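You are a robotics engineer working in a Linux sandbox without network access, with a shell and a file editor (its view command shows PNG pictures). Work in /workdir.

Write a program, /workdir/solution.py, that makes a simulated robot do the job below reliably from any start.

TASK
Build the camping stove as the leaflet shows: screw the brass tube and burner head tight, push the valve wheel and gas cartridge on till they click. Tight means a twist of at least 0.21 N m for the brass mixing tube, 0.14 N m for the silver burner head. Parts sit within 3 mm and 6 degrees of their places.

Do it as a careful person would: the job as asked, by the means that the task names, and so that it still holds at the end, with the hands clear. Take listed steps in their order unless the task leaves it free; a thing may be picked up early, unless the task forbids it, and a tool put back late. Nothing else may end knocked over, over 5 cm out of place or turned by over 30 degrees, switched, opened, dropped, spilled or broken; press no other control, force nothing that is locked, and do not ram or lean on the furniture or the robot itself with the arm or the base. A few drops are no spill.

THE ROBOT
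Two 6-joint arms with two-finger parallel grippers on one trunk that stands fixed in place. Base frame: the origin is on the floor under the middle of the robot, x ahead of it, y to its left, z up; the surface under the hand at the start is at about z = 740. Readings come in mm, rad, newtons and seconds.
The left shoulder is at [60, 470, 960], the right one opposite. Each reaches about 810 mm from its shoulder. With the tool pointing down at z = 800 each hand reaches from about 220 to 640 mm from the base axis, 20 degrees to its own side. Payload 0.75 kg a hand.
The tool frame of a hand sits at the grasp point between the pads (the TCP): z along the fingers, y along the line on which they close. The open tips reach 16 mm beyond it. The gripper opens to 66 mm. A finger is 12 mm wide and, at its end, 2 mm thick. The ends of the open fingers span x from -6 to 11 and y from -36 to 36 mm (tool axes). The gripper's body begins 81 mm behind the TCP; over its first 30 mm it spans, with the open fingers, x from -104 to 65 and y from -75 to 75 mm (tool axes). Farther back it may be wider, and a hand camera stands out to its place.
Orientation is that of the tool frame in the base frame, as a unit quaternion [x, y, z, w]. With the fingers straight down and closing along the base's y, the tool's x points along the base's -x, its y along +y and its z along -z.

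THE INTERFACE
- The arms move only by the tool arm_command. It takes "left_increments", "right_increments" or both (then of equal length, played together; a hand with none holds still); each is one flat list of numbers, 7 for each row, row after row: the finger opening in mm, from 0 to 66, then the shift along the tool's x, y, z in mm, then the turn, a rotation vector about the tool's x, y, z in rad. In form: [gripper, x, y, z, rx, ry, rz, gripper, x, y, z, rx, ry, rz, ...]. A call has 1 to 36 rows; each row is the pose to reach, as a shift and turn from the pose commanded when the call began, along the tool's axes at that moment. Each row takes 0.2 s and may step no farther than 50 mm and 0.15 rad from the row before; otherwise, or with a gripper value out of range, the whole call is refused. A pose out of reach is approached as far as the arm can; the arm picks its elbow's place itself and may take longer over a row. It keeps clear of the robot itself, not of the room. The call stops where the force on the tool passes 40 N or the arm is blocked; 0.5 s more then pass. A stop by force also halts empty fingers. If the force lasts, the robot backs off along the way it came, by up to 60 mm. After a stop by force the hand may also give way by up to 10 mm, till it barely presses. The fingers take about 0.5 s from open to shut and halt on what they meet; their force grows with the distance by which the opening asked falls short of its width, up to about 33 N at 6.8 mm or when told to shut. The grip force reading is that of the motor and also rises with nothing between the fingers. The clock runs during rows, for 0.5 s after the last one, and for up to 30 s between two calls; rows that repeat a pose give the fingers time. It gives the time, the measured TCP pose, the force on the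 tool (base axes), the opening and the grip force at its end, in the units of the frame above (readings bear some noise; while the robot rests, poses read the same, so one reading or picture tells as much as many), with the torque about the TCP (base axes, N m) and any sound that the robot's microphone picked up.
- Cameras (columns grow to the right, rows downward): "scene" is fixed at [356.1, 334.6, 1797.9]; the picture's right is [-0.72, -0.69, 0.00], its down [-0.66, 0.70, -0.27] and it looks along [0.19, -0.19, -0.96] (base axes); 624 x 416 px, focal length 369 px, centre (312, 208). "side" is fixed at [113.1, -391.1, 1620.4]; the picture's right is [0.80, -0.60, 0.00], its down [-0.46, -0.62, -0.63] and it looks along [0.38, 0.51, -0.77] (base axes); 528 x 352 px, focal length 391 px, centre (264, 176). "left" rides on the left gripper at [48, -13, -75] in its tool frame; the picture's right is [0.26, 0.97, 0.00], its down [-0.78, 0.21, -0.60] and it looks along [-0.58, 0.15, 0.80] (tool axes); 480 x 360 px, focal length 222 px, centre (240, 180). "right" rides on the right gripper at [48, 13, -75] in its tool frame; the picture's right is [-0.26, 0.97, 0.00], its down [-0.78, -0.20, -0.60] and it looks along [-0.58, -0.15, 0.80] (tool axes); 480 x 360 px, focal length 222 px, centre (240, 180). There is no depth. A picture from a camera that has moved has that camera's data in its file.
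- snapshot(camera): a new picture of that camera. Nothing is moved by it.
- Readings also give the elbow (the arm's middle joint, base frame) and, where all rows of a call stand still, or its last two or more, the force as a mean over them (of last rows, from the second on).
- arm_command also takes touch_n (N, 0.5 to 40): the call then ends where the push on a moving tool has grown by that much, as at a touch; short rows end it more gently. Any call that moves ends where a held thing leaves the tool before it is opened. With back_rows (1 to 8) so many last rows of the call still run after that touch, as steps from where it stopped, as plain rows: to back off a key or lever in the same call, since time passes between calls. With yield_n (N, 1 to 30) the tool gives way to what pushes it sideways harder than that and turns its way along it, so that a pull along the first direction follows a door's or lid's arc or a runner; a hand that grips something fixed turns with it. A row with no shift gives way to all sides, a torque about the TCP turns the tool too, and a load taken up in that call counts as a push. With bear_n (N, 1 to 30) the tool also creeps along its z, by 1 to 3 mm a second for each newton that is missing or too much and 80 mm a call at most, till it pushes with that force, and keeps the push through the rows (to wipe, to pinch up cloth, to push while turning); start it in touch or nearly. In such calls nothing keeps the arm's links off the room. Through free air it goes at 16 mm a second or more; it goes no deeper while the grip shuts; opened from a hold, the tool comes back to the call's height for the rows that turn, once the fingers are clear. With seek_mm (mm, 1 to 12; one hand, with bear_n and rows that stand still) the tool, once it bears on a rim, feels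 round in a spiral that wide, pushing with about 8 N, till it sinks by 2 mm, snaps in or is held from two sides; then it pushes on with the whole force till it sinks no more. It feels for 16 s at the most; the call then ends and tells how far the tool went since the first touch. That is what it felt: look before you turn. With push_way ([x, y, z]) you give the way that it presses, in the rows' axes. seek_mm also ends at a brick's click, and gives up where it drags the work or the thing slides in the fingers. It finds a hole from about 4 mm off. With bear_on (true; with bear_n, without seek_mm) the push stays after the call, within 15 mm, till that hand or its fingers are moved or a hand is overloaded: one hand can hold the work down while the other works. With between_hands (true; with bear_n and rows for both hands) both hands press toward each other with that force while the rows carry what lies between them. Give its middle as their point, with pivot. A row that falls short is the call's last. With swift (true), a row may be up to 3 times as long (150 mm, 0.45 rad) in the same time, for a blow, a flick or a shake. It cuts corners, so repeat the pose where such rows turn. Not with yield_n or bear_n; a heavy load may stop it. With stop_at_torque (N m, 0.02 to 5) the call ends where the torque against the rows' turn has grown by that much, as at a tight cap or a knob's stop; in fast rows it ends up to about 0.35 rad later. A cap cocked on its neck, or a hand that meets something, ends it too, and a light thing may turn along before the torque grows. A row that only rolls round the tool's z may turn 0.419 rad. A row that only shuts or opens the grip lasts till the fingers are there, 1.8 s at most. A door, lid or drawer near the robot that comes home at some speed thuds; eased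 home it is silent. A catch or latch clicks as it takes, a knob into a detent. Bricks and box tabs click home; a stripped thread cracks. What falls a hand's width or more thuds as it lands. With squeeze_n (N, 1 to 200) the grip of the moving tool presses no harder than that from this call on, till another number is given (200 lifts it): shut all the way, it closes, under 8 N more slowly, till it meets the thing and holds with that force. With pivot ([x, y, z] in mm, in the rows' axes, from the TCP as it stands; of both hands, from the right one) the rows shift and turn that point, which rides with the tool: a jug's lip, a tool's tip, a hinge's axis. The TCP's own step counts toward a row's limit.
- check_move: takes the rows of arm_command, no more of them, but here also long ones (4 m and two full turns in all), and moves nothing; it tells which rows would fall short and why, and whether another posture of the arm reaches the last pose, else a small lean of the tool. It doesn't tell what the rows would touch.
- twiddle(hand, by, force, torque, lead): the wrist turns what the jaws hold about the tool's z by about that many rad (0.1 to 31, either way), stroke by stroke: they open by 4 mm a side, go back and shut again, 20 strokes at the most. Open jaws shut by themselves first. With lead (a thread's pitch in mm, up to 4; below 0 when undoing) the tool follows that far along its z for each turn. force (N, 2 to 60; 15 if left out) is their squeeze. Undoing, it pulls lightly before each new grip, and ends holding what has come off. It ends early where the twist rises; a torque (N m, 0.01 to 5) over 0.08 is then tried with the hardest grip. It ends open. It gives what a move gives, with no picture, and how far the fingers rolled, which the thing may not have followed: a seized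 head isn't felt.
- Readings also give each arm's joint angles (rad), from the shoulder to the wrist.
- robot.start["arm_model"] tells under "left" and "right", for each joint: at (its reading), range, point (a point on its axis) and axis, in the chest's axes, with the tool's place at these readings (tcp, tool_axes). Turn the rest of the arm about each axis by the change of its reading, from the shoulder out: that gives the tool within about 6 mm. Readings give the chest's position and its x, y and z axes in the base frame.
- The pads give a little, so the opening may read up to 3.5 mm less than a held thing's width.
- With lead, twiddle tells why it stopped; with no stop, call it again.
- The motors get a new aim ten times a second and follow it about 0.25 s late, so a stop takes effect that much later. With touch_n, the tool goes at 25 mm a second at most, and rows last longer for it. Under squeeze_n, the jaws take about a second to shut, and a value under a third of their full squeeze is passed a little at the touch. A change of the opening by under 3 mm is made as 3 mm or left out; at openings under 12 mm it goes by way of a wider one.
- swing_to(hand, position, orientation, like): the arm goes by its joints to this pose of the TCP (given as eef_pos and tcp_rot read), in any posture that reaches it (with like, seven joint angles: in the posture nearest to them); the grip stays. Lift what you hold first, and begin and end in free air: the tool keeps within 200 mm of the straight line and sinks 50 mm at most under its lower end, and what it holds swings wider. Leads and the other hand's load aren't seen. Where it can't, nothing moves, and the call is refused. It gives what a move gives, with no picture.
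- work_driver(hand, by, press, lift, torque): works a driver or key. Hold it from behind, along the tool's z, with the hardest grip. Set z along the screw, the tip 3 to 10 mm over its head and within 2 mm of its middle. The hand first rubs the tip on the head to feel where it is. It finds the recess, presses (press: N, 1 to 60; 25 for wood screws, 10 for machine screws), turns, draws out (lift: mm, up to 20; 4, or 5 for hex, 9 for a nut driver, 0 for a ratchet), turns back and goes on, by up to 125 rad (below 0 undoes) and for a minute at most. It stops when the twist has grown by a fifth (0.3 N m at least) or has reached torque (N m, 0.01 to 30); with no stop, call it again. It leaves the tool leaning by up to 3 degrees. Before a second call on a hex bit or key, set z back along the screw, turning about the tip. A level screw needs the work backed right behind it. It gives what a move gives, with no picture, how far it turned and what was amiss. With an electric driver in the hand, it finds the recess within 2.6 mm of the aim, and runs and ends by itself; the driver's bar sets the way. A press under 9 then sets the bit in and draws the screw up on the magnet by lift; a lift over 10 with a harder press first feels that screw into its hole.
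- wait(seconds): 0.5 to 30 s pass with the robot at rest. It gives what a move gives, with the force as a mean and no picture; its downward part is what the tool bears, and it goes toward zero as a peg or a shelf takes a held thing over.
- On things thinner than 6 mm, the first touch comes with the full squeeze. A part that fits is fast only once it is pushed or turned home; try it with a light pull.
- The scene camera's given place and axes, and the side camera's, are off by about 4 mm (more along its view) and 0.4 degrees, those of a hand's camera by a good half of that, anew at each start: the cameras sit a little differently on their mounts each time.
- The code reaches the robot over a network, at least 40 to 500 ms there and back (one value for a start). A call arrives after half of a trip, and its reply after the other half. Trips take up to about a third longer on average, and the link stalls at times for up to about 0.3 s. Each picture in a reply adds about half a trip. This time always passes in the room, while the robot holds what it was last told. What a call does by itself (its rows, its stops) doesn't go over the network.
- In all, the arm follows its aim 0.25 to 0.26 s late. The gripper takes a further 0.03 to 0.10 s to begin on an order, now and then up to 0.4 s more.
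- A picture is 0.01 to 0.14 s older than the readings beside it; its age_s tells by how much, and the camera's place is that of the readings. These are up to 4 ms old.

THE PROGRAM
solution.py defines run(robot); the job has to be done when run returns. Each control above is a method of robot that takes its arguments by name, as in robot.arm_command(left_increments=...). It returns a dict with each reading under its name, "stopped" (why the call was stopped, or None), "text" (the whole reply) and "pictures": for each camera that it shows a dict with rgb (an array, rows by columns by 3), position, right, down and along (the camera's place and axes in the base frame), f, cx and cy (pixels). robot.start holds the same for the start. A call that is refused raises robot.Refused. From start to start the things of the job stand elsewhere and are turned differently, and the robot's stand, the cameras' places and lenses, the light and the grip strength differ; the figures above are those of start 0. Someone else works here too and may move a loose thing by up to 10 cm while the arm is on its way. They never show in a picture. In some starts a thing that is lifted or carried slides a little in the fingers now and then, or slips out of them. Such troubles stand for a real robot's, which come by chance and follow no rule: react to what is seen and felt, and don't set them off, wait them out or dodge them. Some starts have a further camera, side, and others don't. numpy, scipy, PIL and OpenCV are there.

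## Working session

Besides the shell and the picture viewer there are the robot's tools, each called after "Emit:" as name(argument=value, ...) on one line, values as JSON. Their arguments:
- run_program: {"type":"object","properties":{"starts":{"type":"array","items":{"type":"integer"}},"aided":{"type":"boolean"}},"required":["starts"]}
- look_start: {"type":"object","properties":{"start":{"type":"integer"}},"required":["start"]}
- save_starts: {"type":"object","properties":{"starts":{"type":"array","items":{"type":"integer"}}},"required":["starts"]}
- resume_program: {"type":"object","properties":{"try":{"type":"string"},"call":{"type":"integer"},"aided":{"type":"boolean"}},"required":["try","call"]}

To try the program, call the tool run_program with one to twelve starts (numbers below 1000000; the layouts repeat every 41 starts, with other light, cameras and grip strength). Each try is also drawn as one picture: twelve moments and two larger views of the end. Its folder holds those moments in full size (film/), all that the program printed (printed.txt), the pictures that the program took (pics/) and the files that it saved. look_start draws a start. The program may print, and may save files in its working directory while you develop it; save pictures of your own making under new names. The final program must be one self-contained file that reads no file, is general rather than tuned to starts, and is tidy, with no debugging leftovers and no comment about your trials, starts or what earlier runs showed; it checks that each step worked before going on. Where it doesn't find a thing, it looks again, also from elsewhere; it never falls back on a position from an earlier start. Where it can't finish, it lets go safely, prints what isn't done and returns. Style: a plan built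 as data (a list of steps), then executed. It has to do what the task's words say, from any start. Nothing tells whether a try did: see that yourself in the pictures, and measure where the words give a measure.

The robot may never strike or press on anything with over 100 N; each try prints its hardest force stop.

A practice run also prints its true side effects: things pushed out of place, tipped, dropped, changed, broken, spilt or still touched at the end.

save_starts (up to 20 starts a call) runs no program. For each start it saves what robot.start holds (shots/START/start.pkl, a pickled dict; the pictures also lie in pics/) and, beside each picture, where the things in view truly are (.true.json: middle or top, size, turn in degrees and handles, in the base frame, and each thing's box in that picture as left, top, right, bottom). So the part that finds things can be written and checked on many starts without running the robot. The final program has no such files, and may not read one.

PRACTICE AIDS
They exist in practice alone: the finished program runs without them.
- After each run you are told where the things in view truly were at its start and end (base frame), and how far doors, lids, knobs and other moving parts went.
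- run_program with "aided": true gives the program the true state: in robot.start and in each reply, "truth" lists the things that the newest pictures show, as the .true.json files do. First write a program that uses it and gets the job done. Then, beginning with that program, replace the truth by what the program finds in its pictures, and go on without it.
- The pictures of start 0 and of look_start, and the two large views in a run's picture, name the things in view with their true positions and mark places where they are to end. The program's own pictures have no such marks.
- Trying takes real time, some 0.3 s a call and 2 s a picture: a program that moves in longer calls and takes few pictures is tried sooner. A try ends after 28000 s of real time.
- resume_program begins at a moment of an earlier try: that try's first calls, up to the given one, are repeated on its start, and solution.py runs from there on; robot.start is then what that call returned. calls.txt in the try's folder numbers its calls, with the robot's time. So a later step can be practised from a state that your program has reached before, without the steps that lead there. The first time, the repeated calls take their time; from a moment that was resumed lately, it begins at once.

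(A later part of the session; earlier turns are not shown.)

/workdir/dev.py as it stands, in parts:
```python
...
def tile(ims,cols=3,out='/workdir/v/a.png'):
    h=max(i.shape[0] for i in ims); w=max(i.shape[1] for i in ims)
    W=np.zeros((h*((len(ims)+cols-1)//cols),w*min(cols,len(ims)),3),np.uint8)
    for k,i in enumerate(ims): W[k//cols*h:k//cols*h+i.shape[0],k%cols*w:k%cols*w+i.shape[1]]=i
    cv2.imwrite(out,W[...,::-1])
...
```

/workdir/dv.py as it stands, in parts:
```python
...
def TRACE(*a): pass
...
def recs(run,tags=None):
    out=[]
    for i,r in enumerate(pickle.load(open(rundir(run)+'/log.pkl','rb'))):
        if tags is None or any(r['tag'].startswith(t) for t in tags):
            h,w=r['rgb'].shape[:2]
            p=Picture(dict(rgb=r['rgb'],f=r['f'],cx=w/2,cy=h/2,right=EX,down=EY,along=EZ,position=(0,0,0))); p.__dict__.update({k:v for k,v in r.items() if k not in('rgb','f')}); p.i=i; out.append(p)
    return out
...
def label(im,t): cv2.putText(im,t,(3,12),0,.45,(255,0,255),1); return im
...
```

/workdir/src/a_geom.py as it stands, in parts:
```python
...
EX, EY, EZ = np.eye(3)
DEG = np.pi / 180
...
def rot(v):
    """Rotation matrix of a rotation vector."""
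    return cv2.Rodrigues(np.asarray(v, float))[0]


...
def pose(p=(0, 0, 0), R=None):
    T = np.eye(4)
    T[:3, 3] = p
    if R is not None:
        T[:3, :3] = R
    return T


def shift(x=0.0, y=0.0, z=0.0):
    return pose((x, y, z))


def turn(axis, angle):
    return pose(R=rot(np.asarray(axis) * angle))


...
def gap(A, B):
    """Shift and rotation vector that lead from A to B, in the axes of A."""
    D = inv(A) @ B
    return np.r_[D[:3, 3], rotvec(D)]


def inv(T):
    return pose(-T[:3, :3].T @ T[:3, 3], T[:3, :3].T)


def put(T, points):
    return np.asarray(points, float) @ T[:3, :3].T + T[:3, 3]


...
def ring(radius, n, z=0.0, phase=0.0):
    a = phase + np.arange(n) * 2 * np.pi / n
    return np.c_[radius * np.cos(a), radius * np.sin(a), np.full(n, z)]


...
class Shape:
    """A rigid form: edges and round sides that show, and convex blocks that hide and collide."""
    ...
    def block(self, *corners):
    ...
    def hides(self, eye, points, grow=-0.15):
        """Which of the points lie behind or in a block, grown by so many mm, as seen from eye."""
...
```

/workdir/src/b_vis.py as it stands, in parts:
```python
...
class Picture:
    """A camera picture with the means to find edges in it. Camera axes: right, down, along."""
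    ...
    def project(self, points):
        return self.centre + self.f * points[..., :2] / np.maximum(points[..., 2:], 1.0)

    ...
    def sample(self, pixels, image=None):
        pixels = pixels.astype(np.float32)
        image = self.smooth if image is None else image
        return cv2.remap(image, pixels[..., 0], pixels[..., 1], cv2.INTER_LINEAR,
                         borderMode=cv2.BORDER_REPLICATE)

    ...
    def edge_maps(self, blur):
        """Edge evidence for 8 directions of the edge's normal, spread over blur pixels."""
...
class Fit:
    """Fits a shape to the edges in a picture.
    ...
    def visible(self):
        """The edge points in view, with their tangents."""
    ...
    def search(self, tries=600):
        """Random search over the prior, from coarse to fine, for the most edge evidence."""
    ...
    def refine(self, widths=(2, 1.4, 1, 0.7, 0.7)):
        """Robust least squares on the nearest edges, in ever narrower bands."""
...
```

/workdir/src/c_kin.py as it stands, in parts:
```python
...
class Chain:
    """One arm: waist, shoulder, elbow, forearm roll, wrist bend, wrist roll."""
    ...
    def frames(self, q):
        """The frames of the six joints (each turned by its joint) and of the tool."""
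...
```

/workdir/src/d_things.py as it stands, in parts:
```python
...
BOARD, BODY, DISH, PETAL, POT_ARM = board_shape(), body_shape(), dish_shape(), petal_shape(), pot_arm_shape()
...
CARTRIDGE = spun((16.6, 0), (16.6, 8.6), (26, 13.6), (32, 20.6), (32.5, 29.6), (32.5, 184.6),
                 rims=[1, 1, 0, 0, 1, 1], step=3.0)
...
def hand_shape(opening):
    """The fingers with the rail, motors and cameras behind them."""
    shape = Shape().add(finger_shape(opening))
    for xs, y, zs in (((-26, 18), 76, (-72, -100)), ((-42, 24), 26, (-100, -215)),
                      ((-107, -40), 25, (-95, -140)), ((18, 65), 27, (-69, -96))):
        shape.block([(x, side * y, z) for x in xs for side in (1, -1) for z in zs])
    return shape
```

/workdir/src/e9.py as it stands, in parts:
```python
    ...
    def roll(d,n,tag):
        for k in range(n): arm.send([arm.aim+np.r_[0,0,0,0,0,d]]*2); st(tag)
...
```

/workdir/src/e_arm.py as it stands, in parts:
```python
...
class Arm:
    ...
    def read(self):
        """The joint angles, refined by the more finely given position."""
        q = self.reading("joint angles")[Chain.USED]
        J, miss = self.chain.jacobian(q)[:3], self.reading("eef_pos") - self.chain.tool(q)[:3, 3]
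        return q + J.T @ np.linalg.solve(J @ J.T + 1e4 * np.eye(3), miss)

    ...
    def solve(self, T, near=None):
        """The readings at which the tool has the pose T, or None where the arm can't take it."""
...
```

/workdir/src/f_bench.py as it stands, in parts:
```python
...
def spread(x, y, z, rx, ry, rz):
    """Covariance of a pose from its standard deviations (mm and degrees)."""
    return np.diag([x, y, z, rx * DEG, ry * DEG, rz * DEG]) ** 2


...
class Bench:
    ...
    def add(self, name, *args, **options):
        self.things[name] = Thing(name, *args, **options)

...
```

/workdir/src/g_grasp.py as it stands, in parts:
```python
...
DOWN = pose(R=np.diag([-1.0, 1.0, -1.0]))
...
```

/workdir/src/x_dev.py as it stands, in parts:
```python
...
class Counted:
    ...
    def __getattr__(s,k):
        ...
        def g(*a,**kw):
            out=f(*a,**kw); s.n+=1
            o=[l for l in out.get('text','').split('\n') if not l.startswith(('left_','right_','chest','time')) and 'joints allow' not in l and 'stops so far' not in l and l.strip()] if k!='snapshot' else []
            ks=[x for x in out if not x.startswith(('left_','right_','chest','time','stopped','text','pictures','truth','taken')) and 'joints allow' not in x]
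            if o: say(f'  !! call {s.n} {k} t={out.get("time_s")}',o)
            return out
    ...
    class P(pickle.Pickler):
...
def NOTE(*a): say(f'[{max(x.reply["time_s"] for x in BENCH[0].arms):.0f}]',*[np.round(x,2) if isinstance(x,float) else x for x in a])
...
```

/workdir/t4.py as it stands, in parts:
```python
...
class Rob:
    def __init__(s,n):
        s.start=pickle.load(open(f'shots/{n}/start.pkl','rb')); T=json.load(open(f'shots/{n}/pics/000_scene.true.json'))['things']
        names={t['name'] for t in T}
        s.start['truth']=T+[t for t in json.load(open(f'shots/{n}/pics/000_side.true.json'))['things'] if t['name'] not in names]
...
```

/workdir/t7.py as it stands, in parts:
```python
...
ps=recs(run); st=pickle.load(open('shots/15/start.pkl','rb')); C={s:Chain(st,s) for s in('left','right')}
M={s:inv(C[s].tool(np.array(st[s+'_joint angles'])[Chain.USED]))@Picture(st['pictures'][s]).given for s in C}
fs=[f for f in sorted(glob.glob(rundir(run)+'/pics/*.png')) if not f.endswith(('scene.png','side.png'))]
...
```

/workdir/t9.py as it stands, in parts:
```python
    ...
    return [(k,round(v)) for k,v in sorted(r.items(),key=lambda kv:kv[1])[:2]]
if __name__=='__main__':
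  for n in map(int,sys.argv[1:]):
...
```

View /workdir/v/a.png

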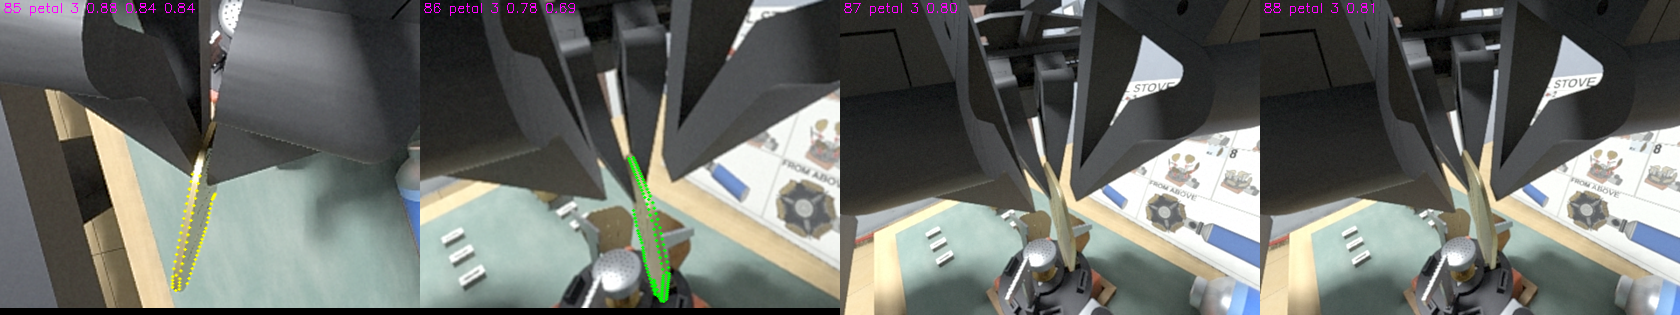

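```bash
cd /workdir
python - <<'E'
import pickle,numpy as np
np.set_printoptions(precision=2,suppress=True,linewidth=170)
M=pickle.load(open('runs/029_start22/moves.pkl','rb'))
for m in M:
    if 245<m['t']<275: print(m['side'],m['t'],m['q0'],m['goal'],m['q'])
E
cat > t10.py <<'E'
exec(open('dv.py').read())
def scan(picture,shape,camera,poses,blur):
    points,tangents=Fit(picture,shape,inv(camera)@poses[len(poses)//2],np.eye(6)).visible()
    return
def find_board(picture):
    shape=Shape(2.5).add(BOARD).add(BODY).add(CARTRIDGE,shift(115,-141.9,32.5)@turn(EX,np.pi/2))
    back=inv(picture.given); cands=[]
    points,tangents=Fit(picture,shape,back@shift(480,100,755),np.eye(6)).visible()
    points,tangents=points[::2],tangents[::2]
    grid=np.mgrid[300:701:8,-200:401:8,755:756].reshape(3,-1).T
    for yaw in np.arange(-20,21,2)*DEG:
        R=rot(EZ*yaw); P=points@R.T
        mid=put(back,P+grid.mean(0)); along=picture.project(put(back,P+grid.mean(0)+tangents@R.T))-picture.project(mid)
        bins=np.round(np.arctan2(-along[:,0],along[:,1])*8/np.pi).astype(int)%8
        px=np.rint(picture.project(put(back,P[None]+grid[:,None]))).astype(int).clip(0,picture.size-1)
        s=picture.edge_maps(1.5)[bins,px[...,1],px[...,0]].mean(1)
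        cands.append((s.max(),yaw,grid[s.argmax()],s))
    s,yaw,p,S=max(cands,key=lambda c:c[0]); second=max(c[3][np.linalg.norm(grid-p,axis=1)>40].max() for c in cands)
    fit=Fit(picture,shape,back@pose(p,rot(EZ*yaw)),spread(6,6,6,.5,.5,1.2)).search().refine()
    return fit,s,second
if __name__=='__main__':
  for n in range(40):
    st=pickle.load(open(f'shots/{n}/start.pkl','rb')); T=json.load(open(f'shots/{n}/pics/000_scene.true.json'))['things']
    c=[t for t in T if 'board' in t['name']][0]['centre']; p=Picture(st['pictures']['scene']); t0=time.time()
    f,s,s2=find_board(p); g=gap(shift(c[0],c[1]+60,755),p.given@f.T)
    print(n,'side' in st['pictures'],f'{s:.3f} {s2:.3f} sup{f.support:.2f}',np.round(g*[1,1,1,57,57,57],1),f'{time.time()-t0:.1f}')
E
OMP_NUM_THREADS=1 python t10.py
```

```text
right 245.4 [ 1.01  0.92  0.96  0.05  0.73 -0.11] [ 1.    0.77  1.11  0.05  0.72 -0.11] [ 1.01  0.77  1.12  0.05  0.72 -0.12]
right 254.5 [ 1.01  0.77  1.12  0.05  0.72 -0.12] [ 0.22 -0.13  1.79  0.    1.49  0.22] [ 0.21 -0.16  1.81  0.01  1.48  0.21]
left 269.6 [ 0.22 -0.15  1.8   0.01  1.48  0.22] [0.81 0.66 1.3  0.01 1.17 1.33] [ 0.73  0.75  1.23 -0.06  1.18  1.28]
left 273.4 [ 0.73  0.75  1.22 -0.06  1.18  1.28] [0.81 0.68 1.32 0.01 1.14 1.33] [ 0.74  0.7   1.3  -0.03  1.13  1.3 ]
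0 True 0.207 0.103 sup0.73 [2.5 2.  5.2 0.1 0.1 0.3] 2.9
1 True 0.223 0.108 sup0.68 [-4.9  5.6  4.9  0.6  0.4  0.4] 3.1
2 True 0.162 0.090 sup0.69 [-4.  -0.4 -4.8 -0.   0.4  0.2] 3.1
3 True 0.197 0.099 sup0.70 [-0.5  4.3  6.4  0.5 -0.  -0.2] 4.7
4 True 0.171 0.101 sup0.69 [ 0.3 -2.3 -1.4 -0.  -0.  -0.1] 3.9
5 True 0.183 0.087 sup0.68 [-2.1  4.1 -6.9  0.3  0.1  0.4] 2.9
6 True 0.213 0.103 sup0.66 [-2.4 -6.  -2.9 -0.3  0.1  0. ] 3.0
7 True 0.216 0.107 sup0.70 [ 1.7 -8.1 -2.1 -0.2 -0.1 -0.2] 3.1
8 True 0.216 0.117 sup0.75 [-0.8 -0.5 -0.2 -0.1  0.2  0. ] 2.9
9 True 0.190 0.089 sup0.68 [-4.7  3.9  3.8 -0.1  0.1  0.5] 2.5
10 True 0.182 0.088 sup0.76 [-0.6 -2.3 -1.4 -0.1 -0.3  0.2] 3.3
11 True 0.177 0.071 sup0.68 [ 0.6  2.9 -0.7  0.1  0.1 -0.1] 4.1
12 True 0.183 0.089 sup0.66 [ 8.8 -2.8  0.5  0.3 -0.2 -0.1] 2.9
13 True 0.191 0.095 sup0.69 [-4.  -7.6 -1.3 -0.2  0.3  0.2] 2.7
14 True 0.221 0.101 sup0.74 [-8.6  5.3  1.5 -0.1  0.3  0.3] 2.7
15 True 0.198 0.086 sup0.66 [ 5.2  2.6  7.8  0.2 -0.3 -0.1] 3.0
16 True 0.126 0.077 sup0.59 [ 2.8  3.1  5.6 -0.1  0.1  0.2] 3.6
17 True 0.194 0.078 sup0.69 [-0.7  3.7 -8.9 -0.   0.5 -0.3] 3.6
18 True 0.172 0.081 sup0.70 [ 0.5  3.   2.6 -0.   0.2  0.2] 3.0
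19 True 0.149 0.088 sup0.63 [-4.   9.7 -6.4  0.5  0.4  0.3] 4.0
20 True 0.192 0.079 sup0.76 [ 6.6  0.9 -0.7 -0.1 -0.1  0.1] 2.5
21 True 0.190 0.096 sup0.66 [ 4.7  1.9  0.6  0.   0.1 -0. ] 2.6
22 True 0.184 0.080 sup0.71 [-0.8 -0.4 -9.6 -0.1 -0.2  0. ] 2.7
23 True 0.140 0.087 sup0.64 [-1.6 -1.4  0.3 -0.3  0.2  0.2] 2.7
24 True 0.205 0.113 sup0.65 [ 9.3 -0.7  4.8  0.2  0.  -0.5] 2.2
25 True 0.195 0.090 sup0.75 [ 1.5  7.6 -7.1  0.2 -0.2  0.2] 3.2
26 True 0.123 0.087 sup0.54 [ 0.2  3.1 -0.5  0.1 -0.1  0.2] 2.5
27 True 0.190 0.091 sup0.67 [-7.4  8.4  1.   0.2  0.1  0.2] 2.2
28 True 0.169 0.087 sup0.77 [ 0.2  9.1  0.9  0.1 -0.   0. ] 2.4
29 True 0.201 0.109 sup0.76 [ 2.  -3.4  9.  -0.1 -0.1  0.5] 2.8
30 True 0.130 0.076 sup0.55 [-4.3  5.4  0.2  0.   0.2  0.1] 2.7
31 True 0.194 0.089 sup0.71 [-4.7 -4.4 -4.1 -0.1  0.2  0.2] 2.9
32 True 0.185 0.089 sup0.70 [-8.2 11.8 -2.1  0.4  0.2 -0.1] 4.3
33 True 0.179 0.093 sup0.68 [ 0.5  2.5 -4.4  0.  -0.3 -0. ] 2.9
34 True 0.154 0.085 sup0.58 [-0.2 -0.7 -0.9 -0.6 -0.1  0. ] 2.9
35 True 0.177 0.088 sup0.68 [12.3 -1.7  6.1  0.4 -0.5 -0.2] 2.5
36 True 0.186 0.094 sup0.68 [ 0.1  7.6 -1.2  0.3  0.1  0.5] 2.7
37 True 0.174 0.083 sup0.77 [-7.3 -7.1  4.  -0.5  0.  -0.1] 3.1
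38 True 0.135 0.067 sup0.61 [-10.7  11.1   1.5   0.5   0.1   0.6] 2.8
39 True 0.216 0.101 sup0.71 [ 2.3 -0.  -9.2  0.   0.2 -0.2] 3.8
```

```bash
cd /workdir; cat > t11.py <<'E'
exec(open('t10.py').read().split("if __name__")[0])
D={}
for n in range(40):
    st=pickle.load(open(f'shots/{n}/start.pkl','rb')); T=json.load(open(f'shots/{n}/pics/000_scene.true.json'))['things']
    names={t['name'] for t in T}; T+=[t for t in json.load(open(f'shots/{n}/pics/000_side.true.json'))['things'] if t['name'] not in names]
    c=[t for t in T if 'board' in t['name']][0]['centre']; B=shift(c[0],c[1]+60,755); D[n]=dict(truth={t['name'].split()[-1]:(np.array(t['centre'])-B[:3,3],t['yaw']) for t in T})
    for k in('scene','side'): D[n][k]=inv(find_board(Picture(st['pictures'][k]))[0].T)
pickle.dump(D,open('v/cams.pkl','wb'))
E
OMP_NUM_THREADS=1 python t11.py; python - <<'E'
exec(open('dv.py').read())
D=pickle.load(open('v/cams.pkl','rb')); ims=[]
for n in (1,4,7,10,16,19,23,26,30,32,35,38):
    p=Picture(pickle.load(open(f'shots/{n}/start.pkl','rb'))['pictures']['scene'])
    g=np.mgrid[230:-231:-2,130:-571:-2,8:9][...,0].transpose(1,2,0)
    ims.append(label(p.sample(p.project(put(inv(D[n]['scene']),g)),p.rgb).copy(),str(n)))
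tile(ims,4)
for k in('dish','tube','head','wheel'):
    a=np.array([D[n]['truth'][k][0] for n in D]); print(k,a.min(0),a.max(0))
E
```

```text
dish [-134. -505.    7.] [  50. -382.    8.]
tube [-160. -346.   17.] [150.  -5.  17.]
head [-157. -320.    7.] [101.  -3.   7.]
wheel [-154. -329.    8.] [129. -16.   8.]
```

View /workdir/v/a.png

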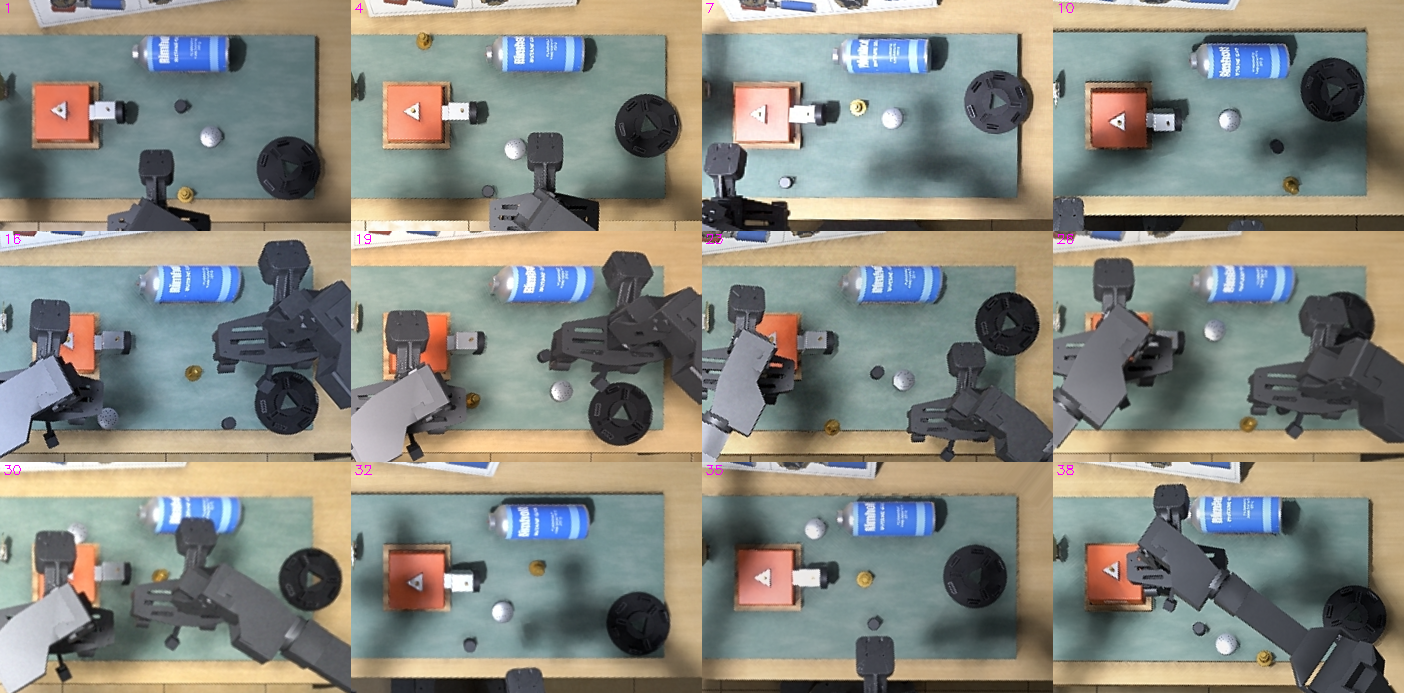

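```bash
cd /workdir; cat > summ.py <<'E'
"""python summ.py RUN : one line per start and step"""
import sys,glob,re,numpy as np
for d in sorted(glob.glob(f'runs/{sys.argv[1]}*')):
    L=open(d+'/notes.txt').read().split('\n'); out=[]; cur=None
    for i,l in enumerate(L):
        m=re.match(r'\[(\d+)\] STEP (.*)',l)
        if m: cur=dict(n=m[2].replace('pot arm ','a').replace('petal ','p')[:4],tries=0,sup=[],z=0,few=0,t=m[1]); out.append(cur)
        if not cur: continue
        if ' tight ' in l:
            m=re.search(r'n(\d+) sup([\d.]+) z([\d.]+)',L[i+1]); cur['tries']+=.5
            if m: cur['sup'].append(float(m[2])); cur['z']=max(cur['z'],float(m[3]))
    print(d[-7:],' '.join(f"{c['n']}:{c['tries']:.0f}/{min(c['sup'],default=0):.2f}/{c['z']:.1f}" for c in out))
E
python summ.py 029; for s in 37 18 22 20 17 34; do grep " look " runs/029_start$s/notes.txt | awk '{n=substr($3,2)+0; s=substr($4,4)+0; if(n<=60)a++; if(s<=.5)b++; t++} END{print t,a,b}'; done; grep -h "pick" runs/029*/notes.txt | grep -v stops | awk '{print $4,$(NF>13?7:6)}' | head -0; grep -h "\] pick" runs/029*/notes.txt | sed -E 's/.*pick (left|right) ([a-z]+).* gap ([0-9.]+).*/\2 \3/' | sort | awk '{a[$1]=a[$1]" "$2} END{for(k in a)print k,a[k]}'; grep -h seated runs/029_start37/notes.txt; python - <<'E'
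exec(open('dv.py').read())
D=pickle.load(open('v/cams.pkl','rb')); C=np.array([json.load(open(f'shots/{n}/pics/000_scene.json'))['position'] for n in range(40)]); print(C.min(0),C.max(0))
C=np.array([json.load(open(f'shots/{n}/pics/000_side.json'))['position'] for n in range(40)]); print(C.min(0),C.max(0))
st=pickle.load(open('shots/0/start.pkl','rb')); ch=Chain(st,'right')
for P in ((370,-400,1040),(290,-490,1040),(260,-580,1040),(240,-650,1040)):
    q=ch.solve(shift(*P)@DOWN); F=ch.frames(q); sh=Shape().add(hand_shape(66),F[-1])
    for a,b in((0,2),(2,4),(4,6)): sh.block(*[F[k][:3,3]+45*np.array(s) for k in(a,b) for s in itertools.product((-1,1),repeat=3)][:(16 if b<6 else 8)])
    out=[]
    for n in range(40):
        T=json.load(open(f'shots/{n}/pics/000_scene.true.json'))['things']; c=[t for t in T if 'board' in t['name']][0]['centre']
        g=np.mgrid[-160:161:20,-520:1:20,0:1].reshape(3,-1).T+[c[0],c[1]+60,755]
        out.append(sh.hides(np.array(json.load(open(f'shots/{n}/pics/000_scene.json'))['position']),g).mean())
    print(P,q,np.mean(out),np.max(out))
E
```

```text
start17 dish:0/0.00/0.0 dish:2/0.62/1.7 tube:2/0.60/2.1 head:1/0.84/0.3 whee:1/0.74/1.3 a1:0/0.00/0.0 a2:2/0.66/1.6 a3:1/0.71/0.4 p1:2/0.68/1.8 p2:0/0.00/0.0 p3:0/0.00/0.0 p4:0/0.00/0.0 p5:0/0.00/0.0 p6:0/0.00/0.0
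start18 dish:1/0.69/1.7 tube:1/0.66/1.0 head:1/0.74/0.7 whee:1/0.76/0.8 a1:2/0.68/2.1 a2:1/0.79/1.2 a3:1/0.75/1.0 p1:1/0.72/1.5 p2:1/0.73/1.7 p3:0/0.84/1.3
start20 dish:1/0.67/3.4 tube:1/0.57/1.1 head:1/0.23/1.6 head:1/0.67/0.8 whee:1/0.52/1.3 a1:0/0.00/0.0 a2:1/0.71/1.0 a3:1/0.77/0.3 p1:1/0.70/0.7 p2:1/0.71/1.0 p3:0/0.82/0.6
start22 dish:1/0.66/1.5 tube:0/0.00/0.0 tube:1/0.60/0.9 head:1/0.86/0.5 whee:1/0.72/0.8 a1:1/0.71/2.0 a2:1/0.75/0.3 a3:1/0.77/0.5 p1:1/0.67/1.3 p2:1/0.75/0.5 p3:0/0.84/0.6
start34 dish:2/0.71/2.5 tube:2/0.63/2.3 head:0/0.00/0.0 head:1/0.82/1.2 whee:1/0.72/1.7 a1:1/0.63/1.3 a2:1/0.77/1.0 a3:1/0.77/1.0 p1:0/0.79/1.8
start37 dish:2/0.73/2.0 tube:1/0.62/1.2 head:1/0.86/1.4 whee:1/0.78/1.8 a1:1/0.75/0.4 a2:1/0.77/0.4 a3:2/0.82/1.6 p1:2/0.77/2.2 p2:5/0.62/1.6 p3:2/0.74/0.6 p4:1/0.74/0.7 p5:1/0.75/0.8 p6:1/0.75/0.6 cart:1/0.78/1.3
128 14 
89 13 3
92 16 
88 5 1
89 22 4
85 17 4
dish  52.8 52.8 52.9 52.9 53.0 53.0 53.0 53.0 53.0
wheel  23.6 23.6 23.8 23.9 23.9 23.9
cartridge  64.0
petal  0.8 0.8 0.8 0.8 0.8 0.8 0.8 0.8 0.8 0.8 0.8 0.8 0.8 0.8 0.8 0.8 0.8 0.9 4.4 4.9 5.0 5.0
pot  1.7 1.7 1.7 1.8 1.8 1.8 1.8 1.8 1.8 1.8 1.8 1.8 1.8 1.9 1.9 1.9
tube  18.5 18.5 18.5 18.8 18.8 18.9 18.9 19.0 29.7
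head  40.3 40.3 40.3 40.3 40.4 40.9 40.9
[198] seated [ 0.04  0.05  0.02  0.03 -0.15 -0.09]
[987] seated [-0.38  0.04 -0.02  0.09 -0.34 -0.02]
[1048] seated [-0.12  0.03 -0.01  0.01 -0.11 -0.01]
[1118] seated [-0.09  0.54  0.01  4.05 -0.11  0.12]
[1193] seated [-0.08 -0.45 -0.01 -5.3  -0.04 -0.1 ]
[1316] seated [ 0.26  0.16  0.01  4.76  0.19 -0.24]
[1385] seated [0.04 0.55 0.01 5.04 0.05 0.42]
[1436] seated [-0.14 -0.5  -0.01 -5.28 -0.1  -0.04]
[1485] seated [-0.18 -0.54  0.03 -5.63 -0.23  0.01]
[1534] seated [-0.01 -0.45  0.01 -5.56 -0.03  0.  ]
[  -8.6 -460.5 1791.1] [ 882.1  422.3 2230.2]
[ -228.3 -1094.7  1376.6] [1011.9 1486.4 2243.9]
(370, -400, 1040) [ 0.22 -0.13  1.79  0.    1.49  0.22] 0.012854030501089325 0.1830065359477124
(290, -490, 1040) [-0.09 -0.42  2.05  0.    1.51 -0.09] 0.0005446623093681918 0.015250544662309368
(260, -580, 1040) [-0.5  -0.43  2.06  0.    1.51 -0.5 ] 0.0 0.0
(240, -650, 1040) [-0.79 -0.34  1.99  0.    1.49 -0.79] 0.0 0.0
```

```bash
cd /workdir; cat > t12.py <<'E'
exec(open('dv.py').read())
D=pickle.load(open('v/cams.pkl','rb'))
def arm_shape(ch,q):
    F=ch.frames(q); sh=Shape().add(hand_shape(66),F[-1])
    for a,b in((0,2),(2,4)): sh.block(*[F[k][:3,3]+50*np.array(s) for k in(a,b) for s in itertools.product((-1,1),repeat=3)])
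    return sh
LOOK={'dish':(50,74,8),'tube':(10,23,10),'head':(15,28,10),'wheel':(9,20,12)}
def maps(p,cam,inner,outer,h):
    grid=np.mgrid[-260:261:2,-620:461:2,h:h+1][...,0].transpose(1,2,0)
    im=np.log(p.sample(p.project(put(inv(cam),grid)))+8)
    board=np.median(im[50:210,60:500].reshape(-1,3),0)
    k=cv2.getStructuringElement(cv2.MORPH_ELLIPSE,(inner//2*2+1,)*2).astype(np.float32)
    mid=cv2.filter2D(im,-1,k/k.sum()); soft=cv2.GaussianBlur(im,(0,0),1)
    M=np.array([[1/3,1/3,1/3],[2,-2,0],[0,-2,2]],np.float32).T
    d=[np.linalg.norm((mid-np.roll(soft,np.rint(v[:2]/2).astype(int),(0,1)))@M,axis=2) for v in ring(outer,16)]
    return grid,np.sort(d,0)[3],(mid-board)@M
if __name__=='__main__':
  S={k:[] for k in LOOK}
  for n in range(40):
    st=pickle.load(open(f'shots/{n}/start.pkl','rb'))
    c=[t for t in json.load(open(f'shots/{n}/pics/000_scene.true.json'))['things'] if 'board' in t['name']][0]['centre']; B=shift(c[0],c[1]+60,755)
    arms=Shape()
    for s in('left','right'): arms.add(arm_shape(Chain(st,s),np.array(st[s+'_joint angles'])[Chain.USED]),inv(B))
    for camn in('scene','side'):
      p=Picture(st['pictures'][camn]); cam=D[n][camn]
      for k,(i,o,h) in LOOK.items():
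        t=D[n]['truth'][k][0]
        if arms.hides(cam[:3,3],t+ring(o*.7,8),8).any(): continue
        px=p.project(put(inv(cam),t))
        if (px<10).any() or (px>p.size-10).any(): continue
        g,s,col=maps(p,cam,i,o,h); near=np.linalg.norm(g[...,:2]-t[:2],axis=2)<10; j=np.unravel_index((s*near).argmax(),s.shape)
        S[k].append((n,camn=='side',s[j],*col[j],np.linalg.norm(g[j][:2]-t[:2])))
  for k in S:
    a=np.array(S[k]); print(k,len(a)); print(np.percentile(a[:,2:],[0,5,50,95,100],axis=0))
E
OMP_NUM_THREADS=1 python t12.py; python - <<'E'
exec(open('/workdir/dv.py').read())
for p in recs('029_start20',['head'])[:6]: print(p.t,p.gap)
E
```

```text
dish 48
[[ 0.4  -1.97  0.02  0.15  1.41]
 [ 0.59 -1.75  0.14  0.16  2.29]
 [ 1.01 -1.28  0.2   0.2   6.  ]
 [ 1.33 -0.79  0.24  0.24  9.72]
 [ 1.48 -0.46  0.28  0.29  9.85]]
tube 55
[[ 0.74 -1.31  0.36 -1.64  0.  ]
 [ 0.87 -1.    0.45 -1.57  0.7 ]
 [ 1.41 -0.58  0.6  -1.28  4.47]
 [ 1.67  0.02  0.73 -1.08  9.18]
 [ 1.8   0.04  0.77 -0.71  9.85]]
head 54
[[ 0.23 -0.43 -0.01 -0.1   1.  ]
 [ 0.27 -0.2   0.03 -0.01  2.24]
 [ 0.42  0.35  0.18  0.11  6.52]
 [ 0.57  0.54  0.25  0.21  9.22]
 [ 0.64  0.56  0.35  0.34  9.85]]
wheel 57
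[[ 0.33 -1.46 -0.09  0.06  0.  ]
 [ 0.41 -1.34 -0.02  0.12  1.33]
 [ 0.65 -0.74  0.1   0.18  8.06]
 [ 1.   -0.4   0.18  0.23  9.85]
 [ 1.28 -0.28  0.25  0.25  9.9 ]]
436.6 59.8
439.2 59.8
441.1 59.8
457.6 0.0
461.0 0.0
490.9 59.8
```

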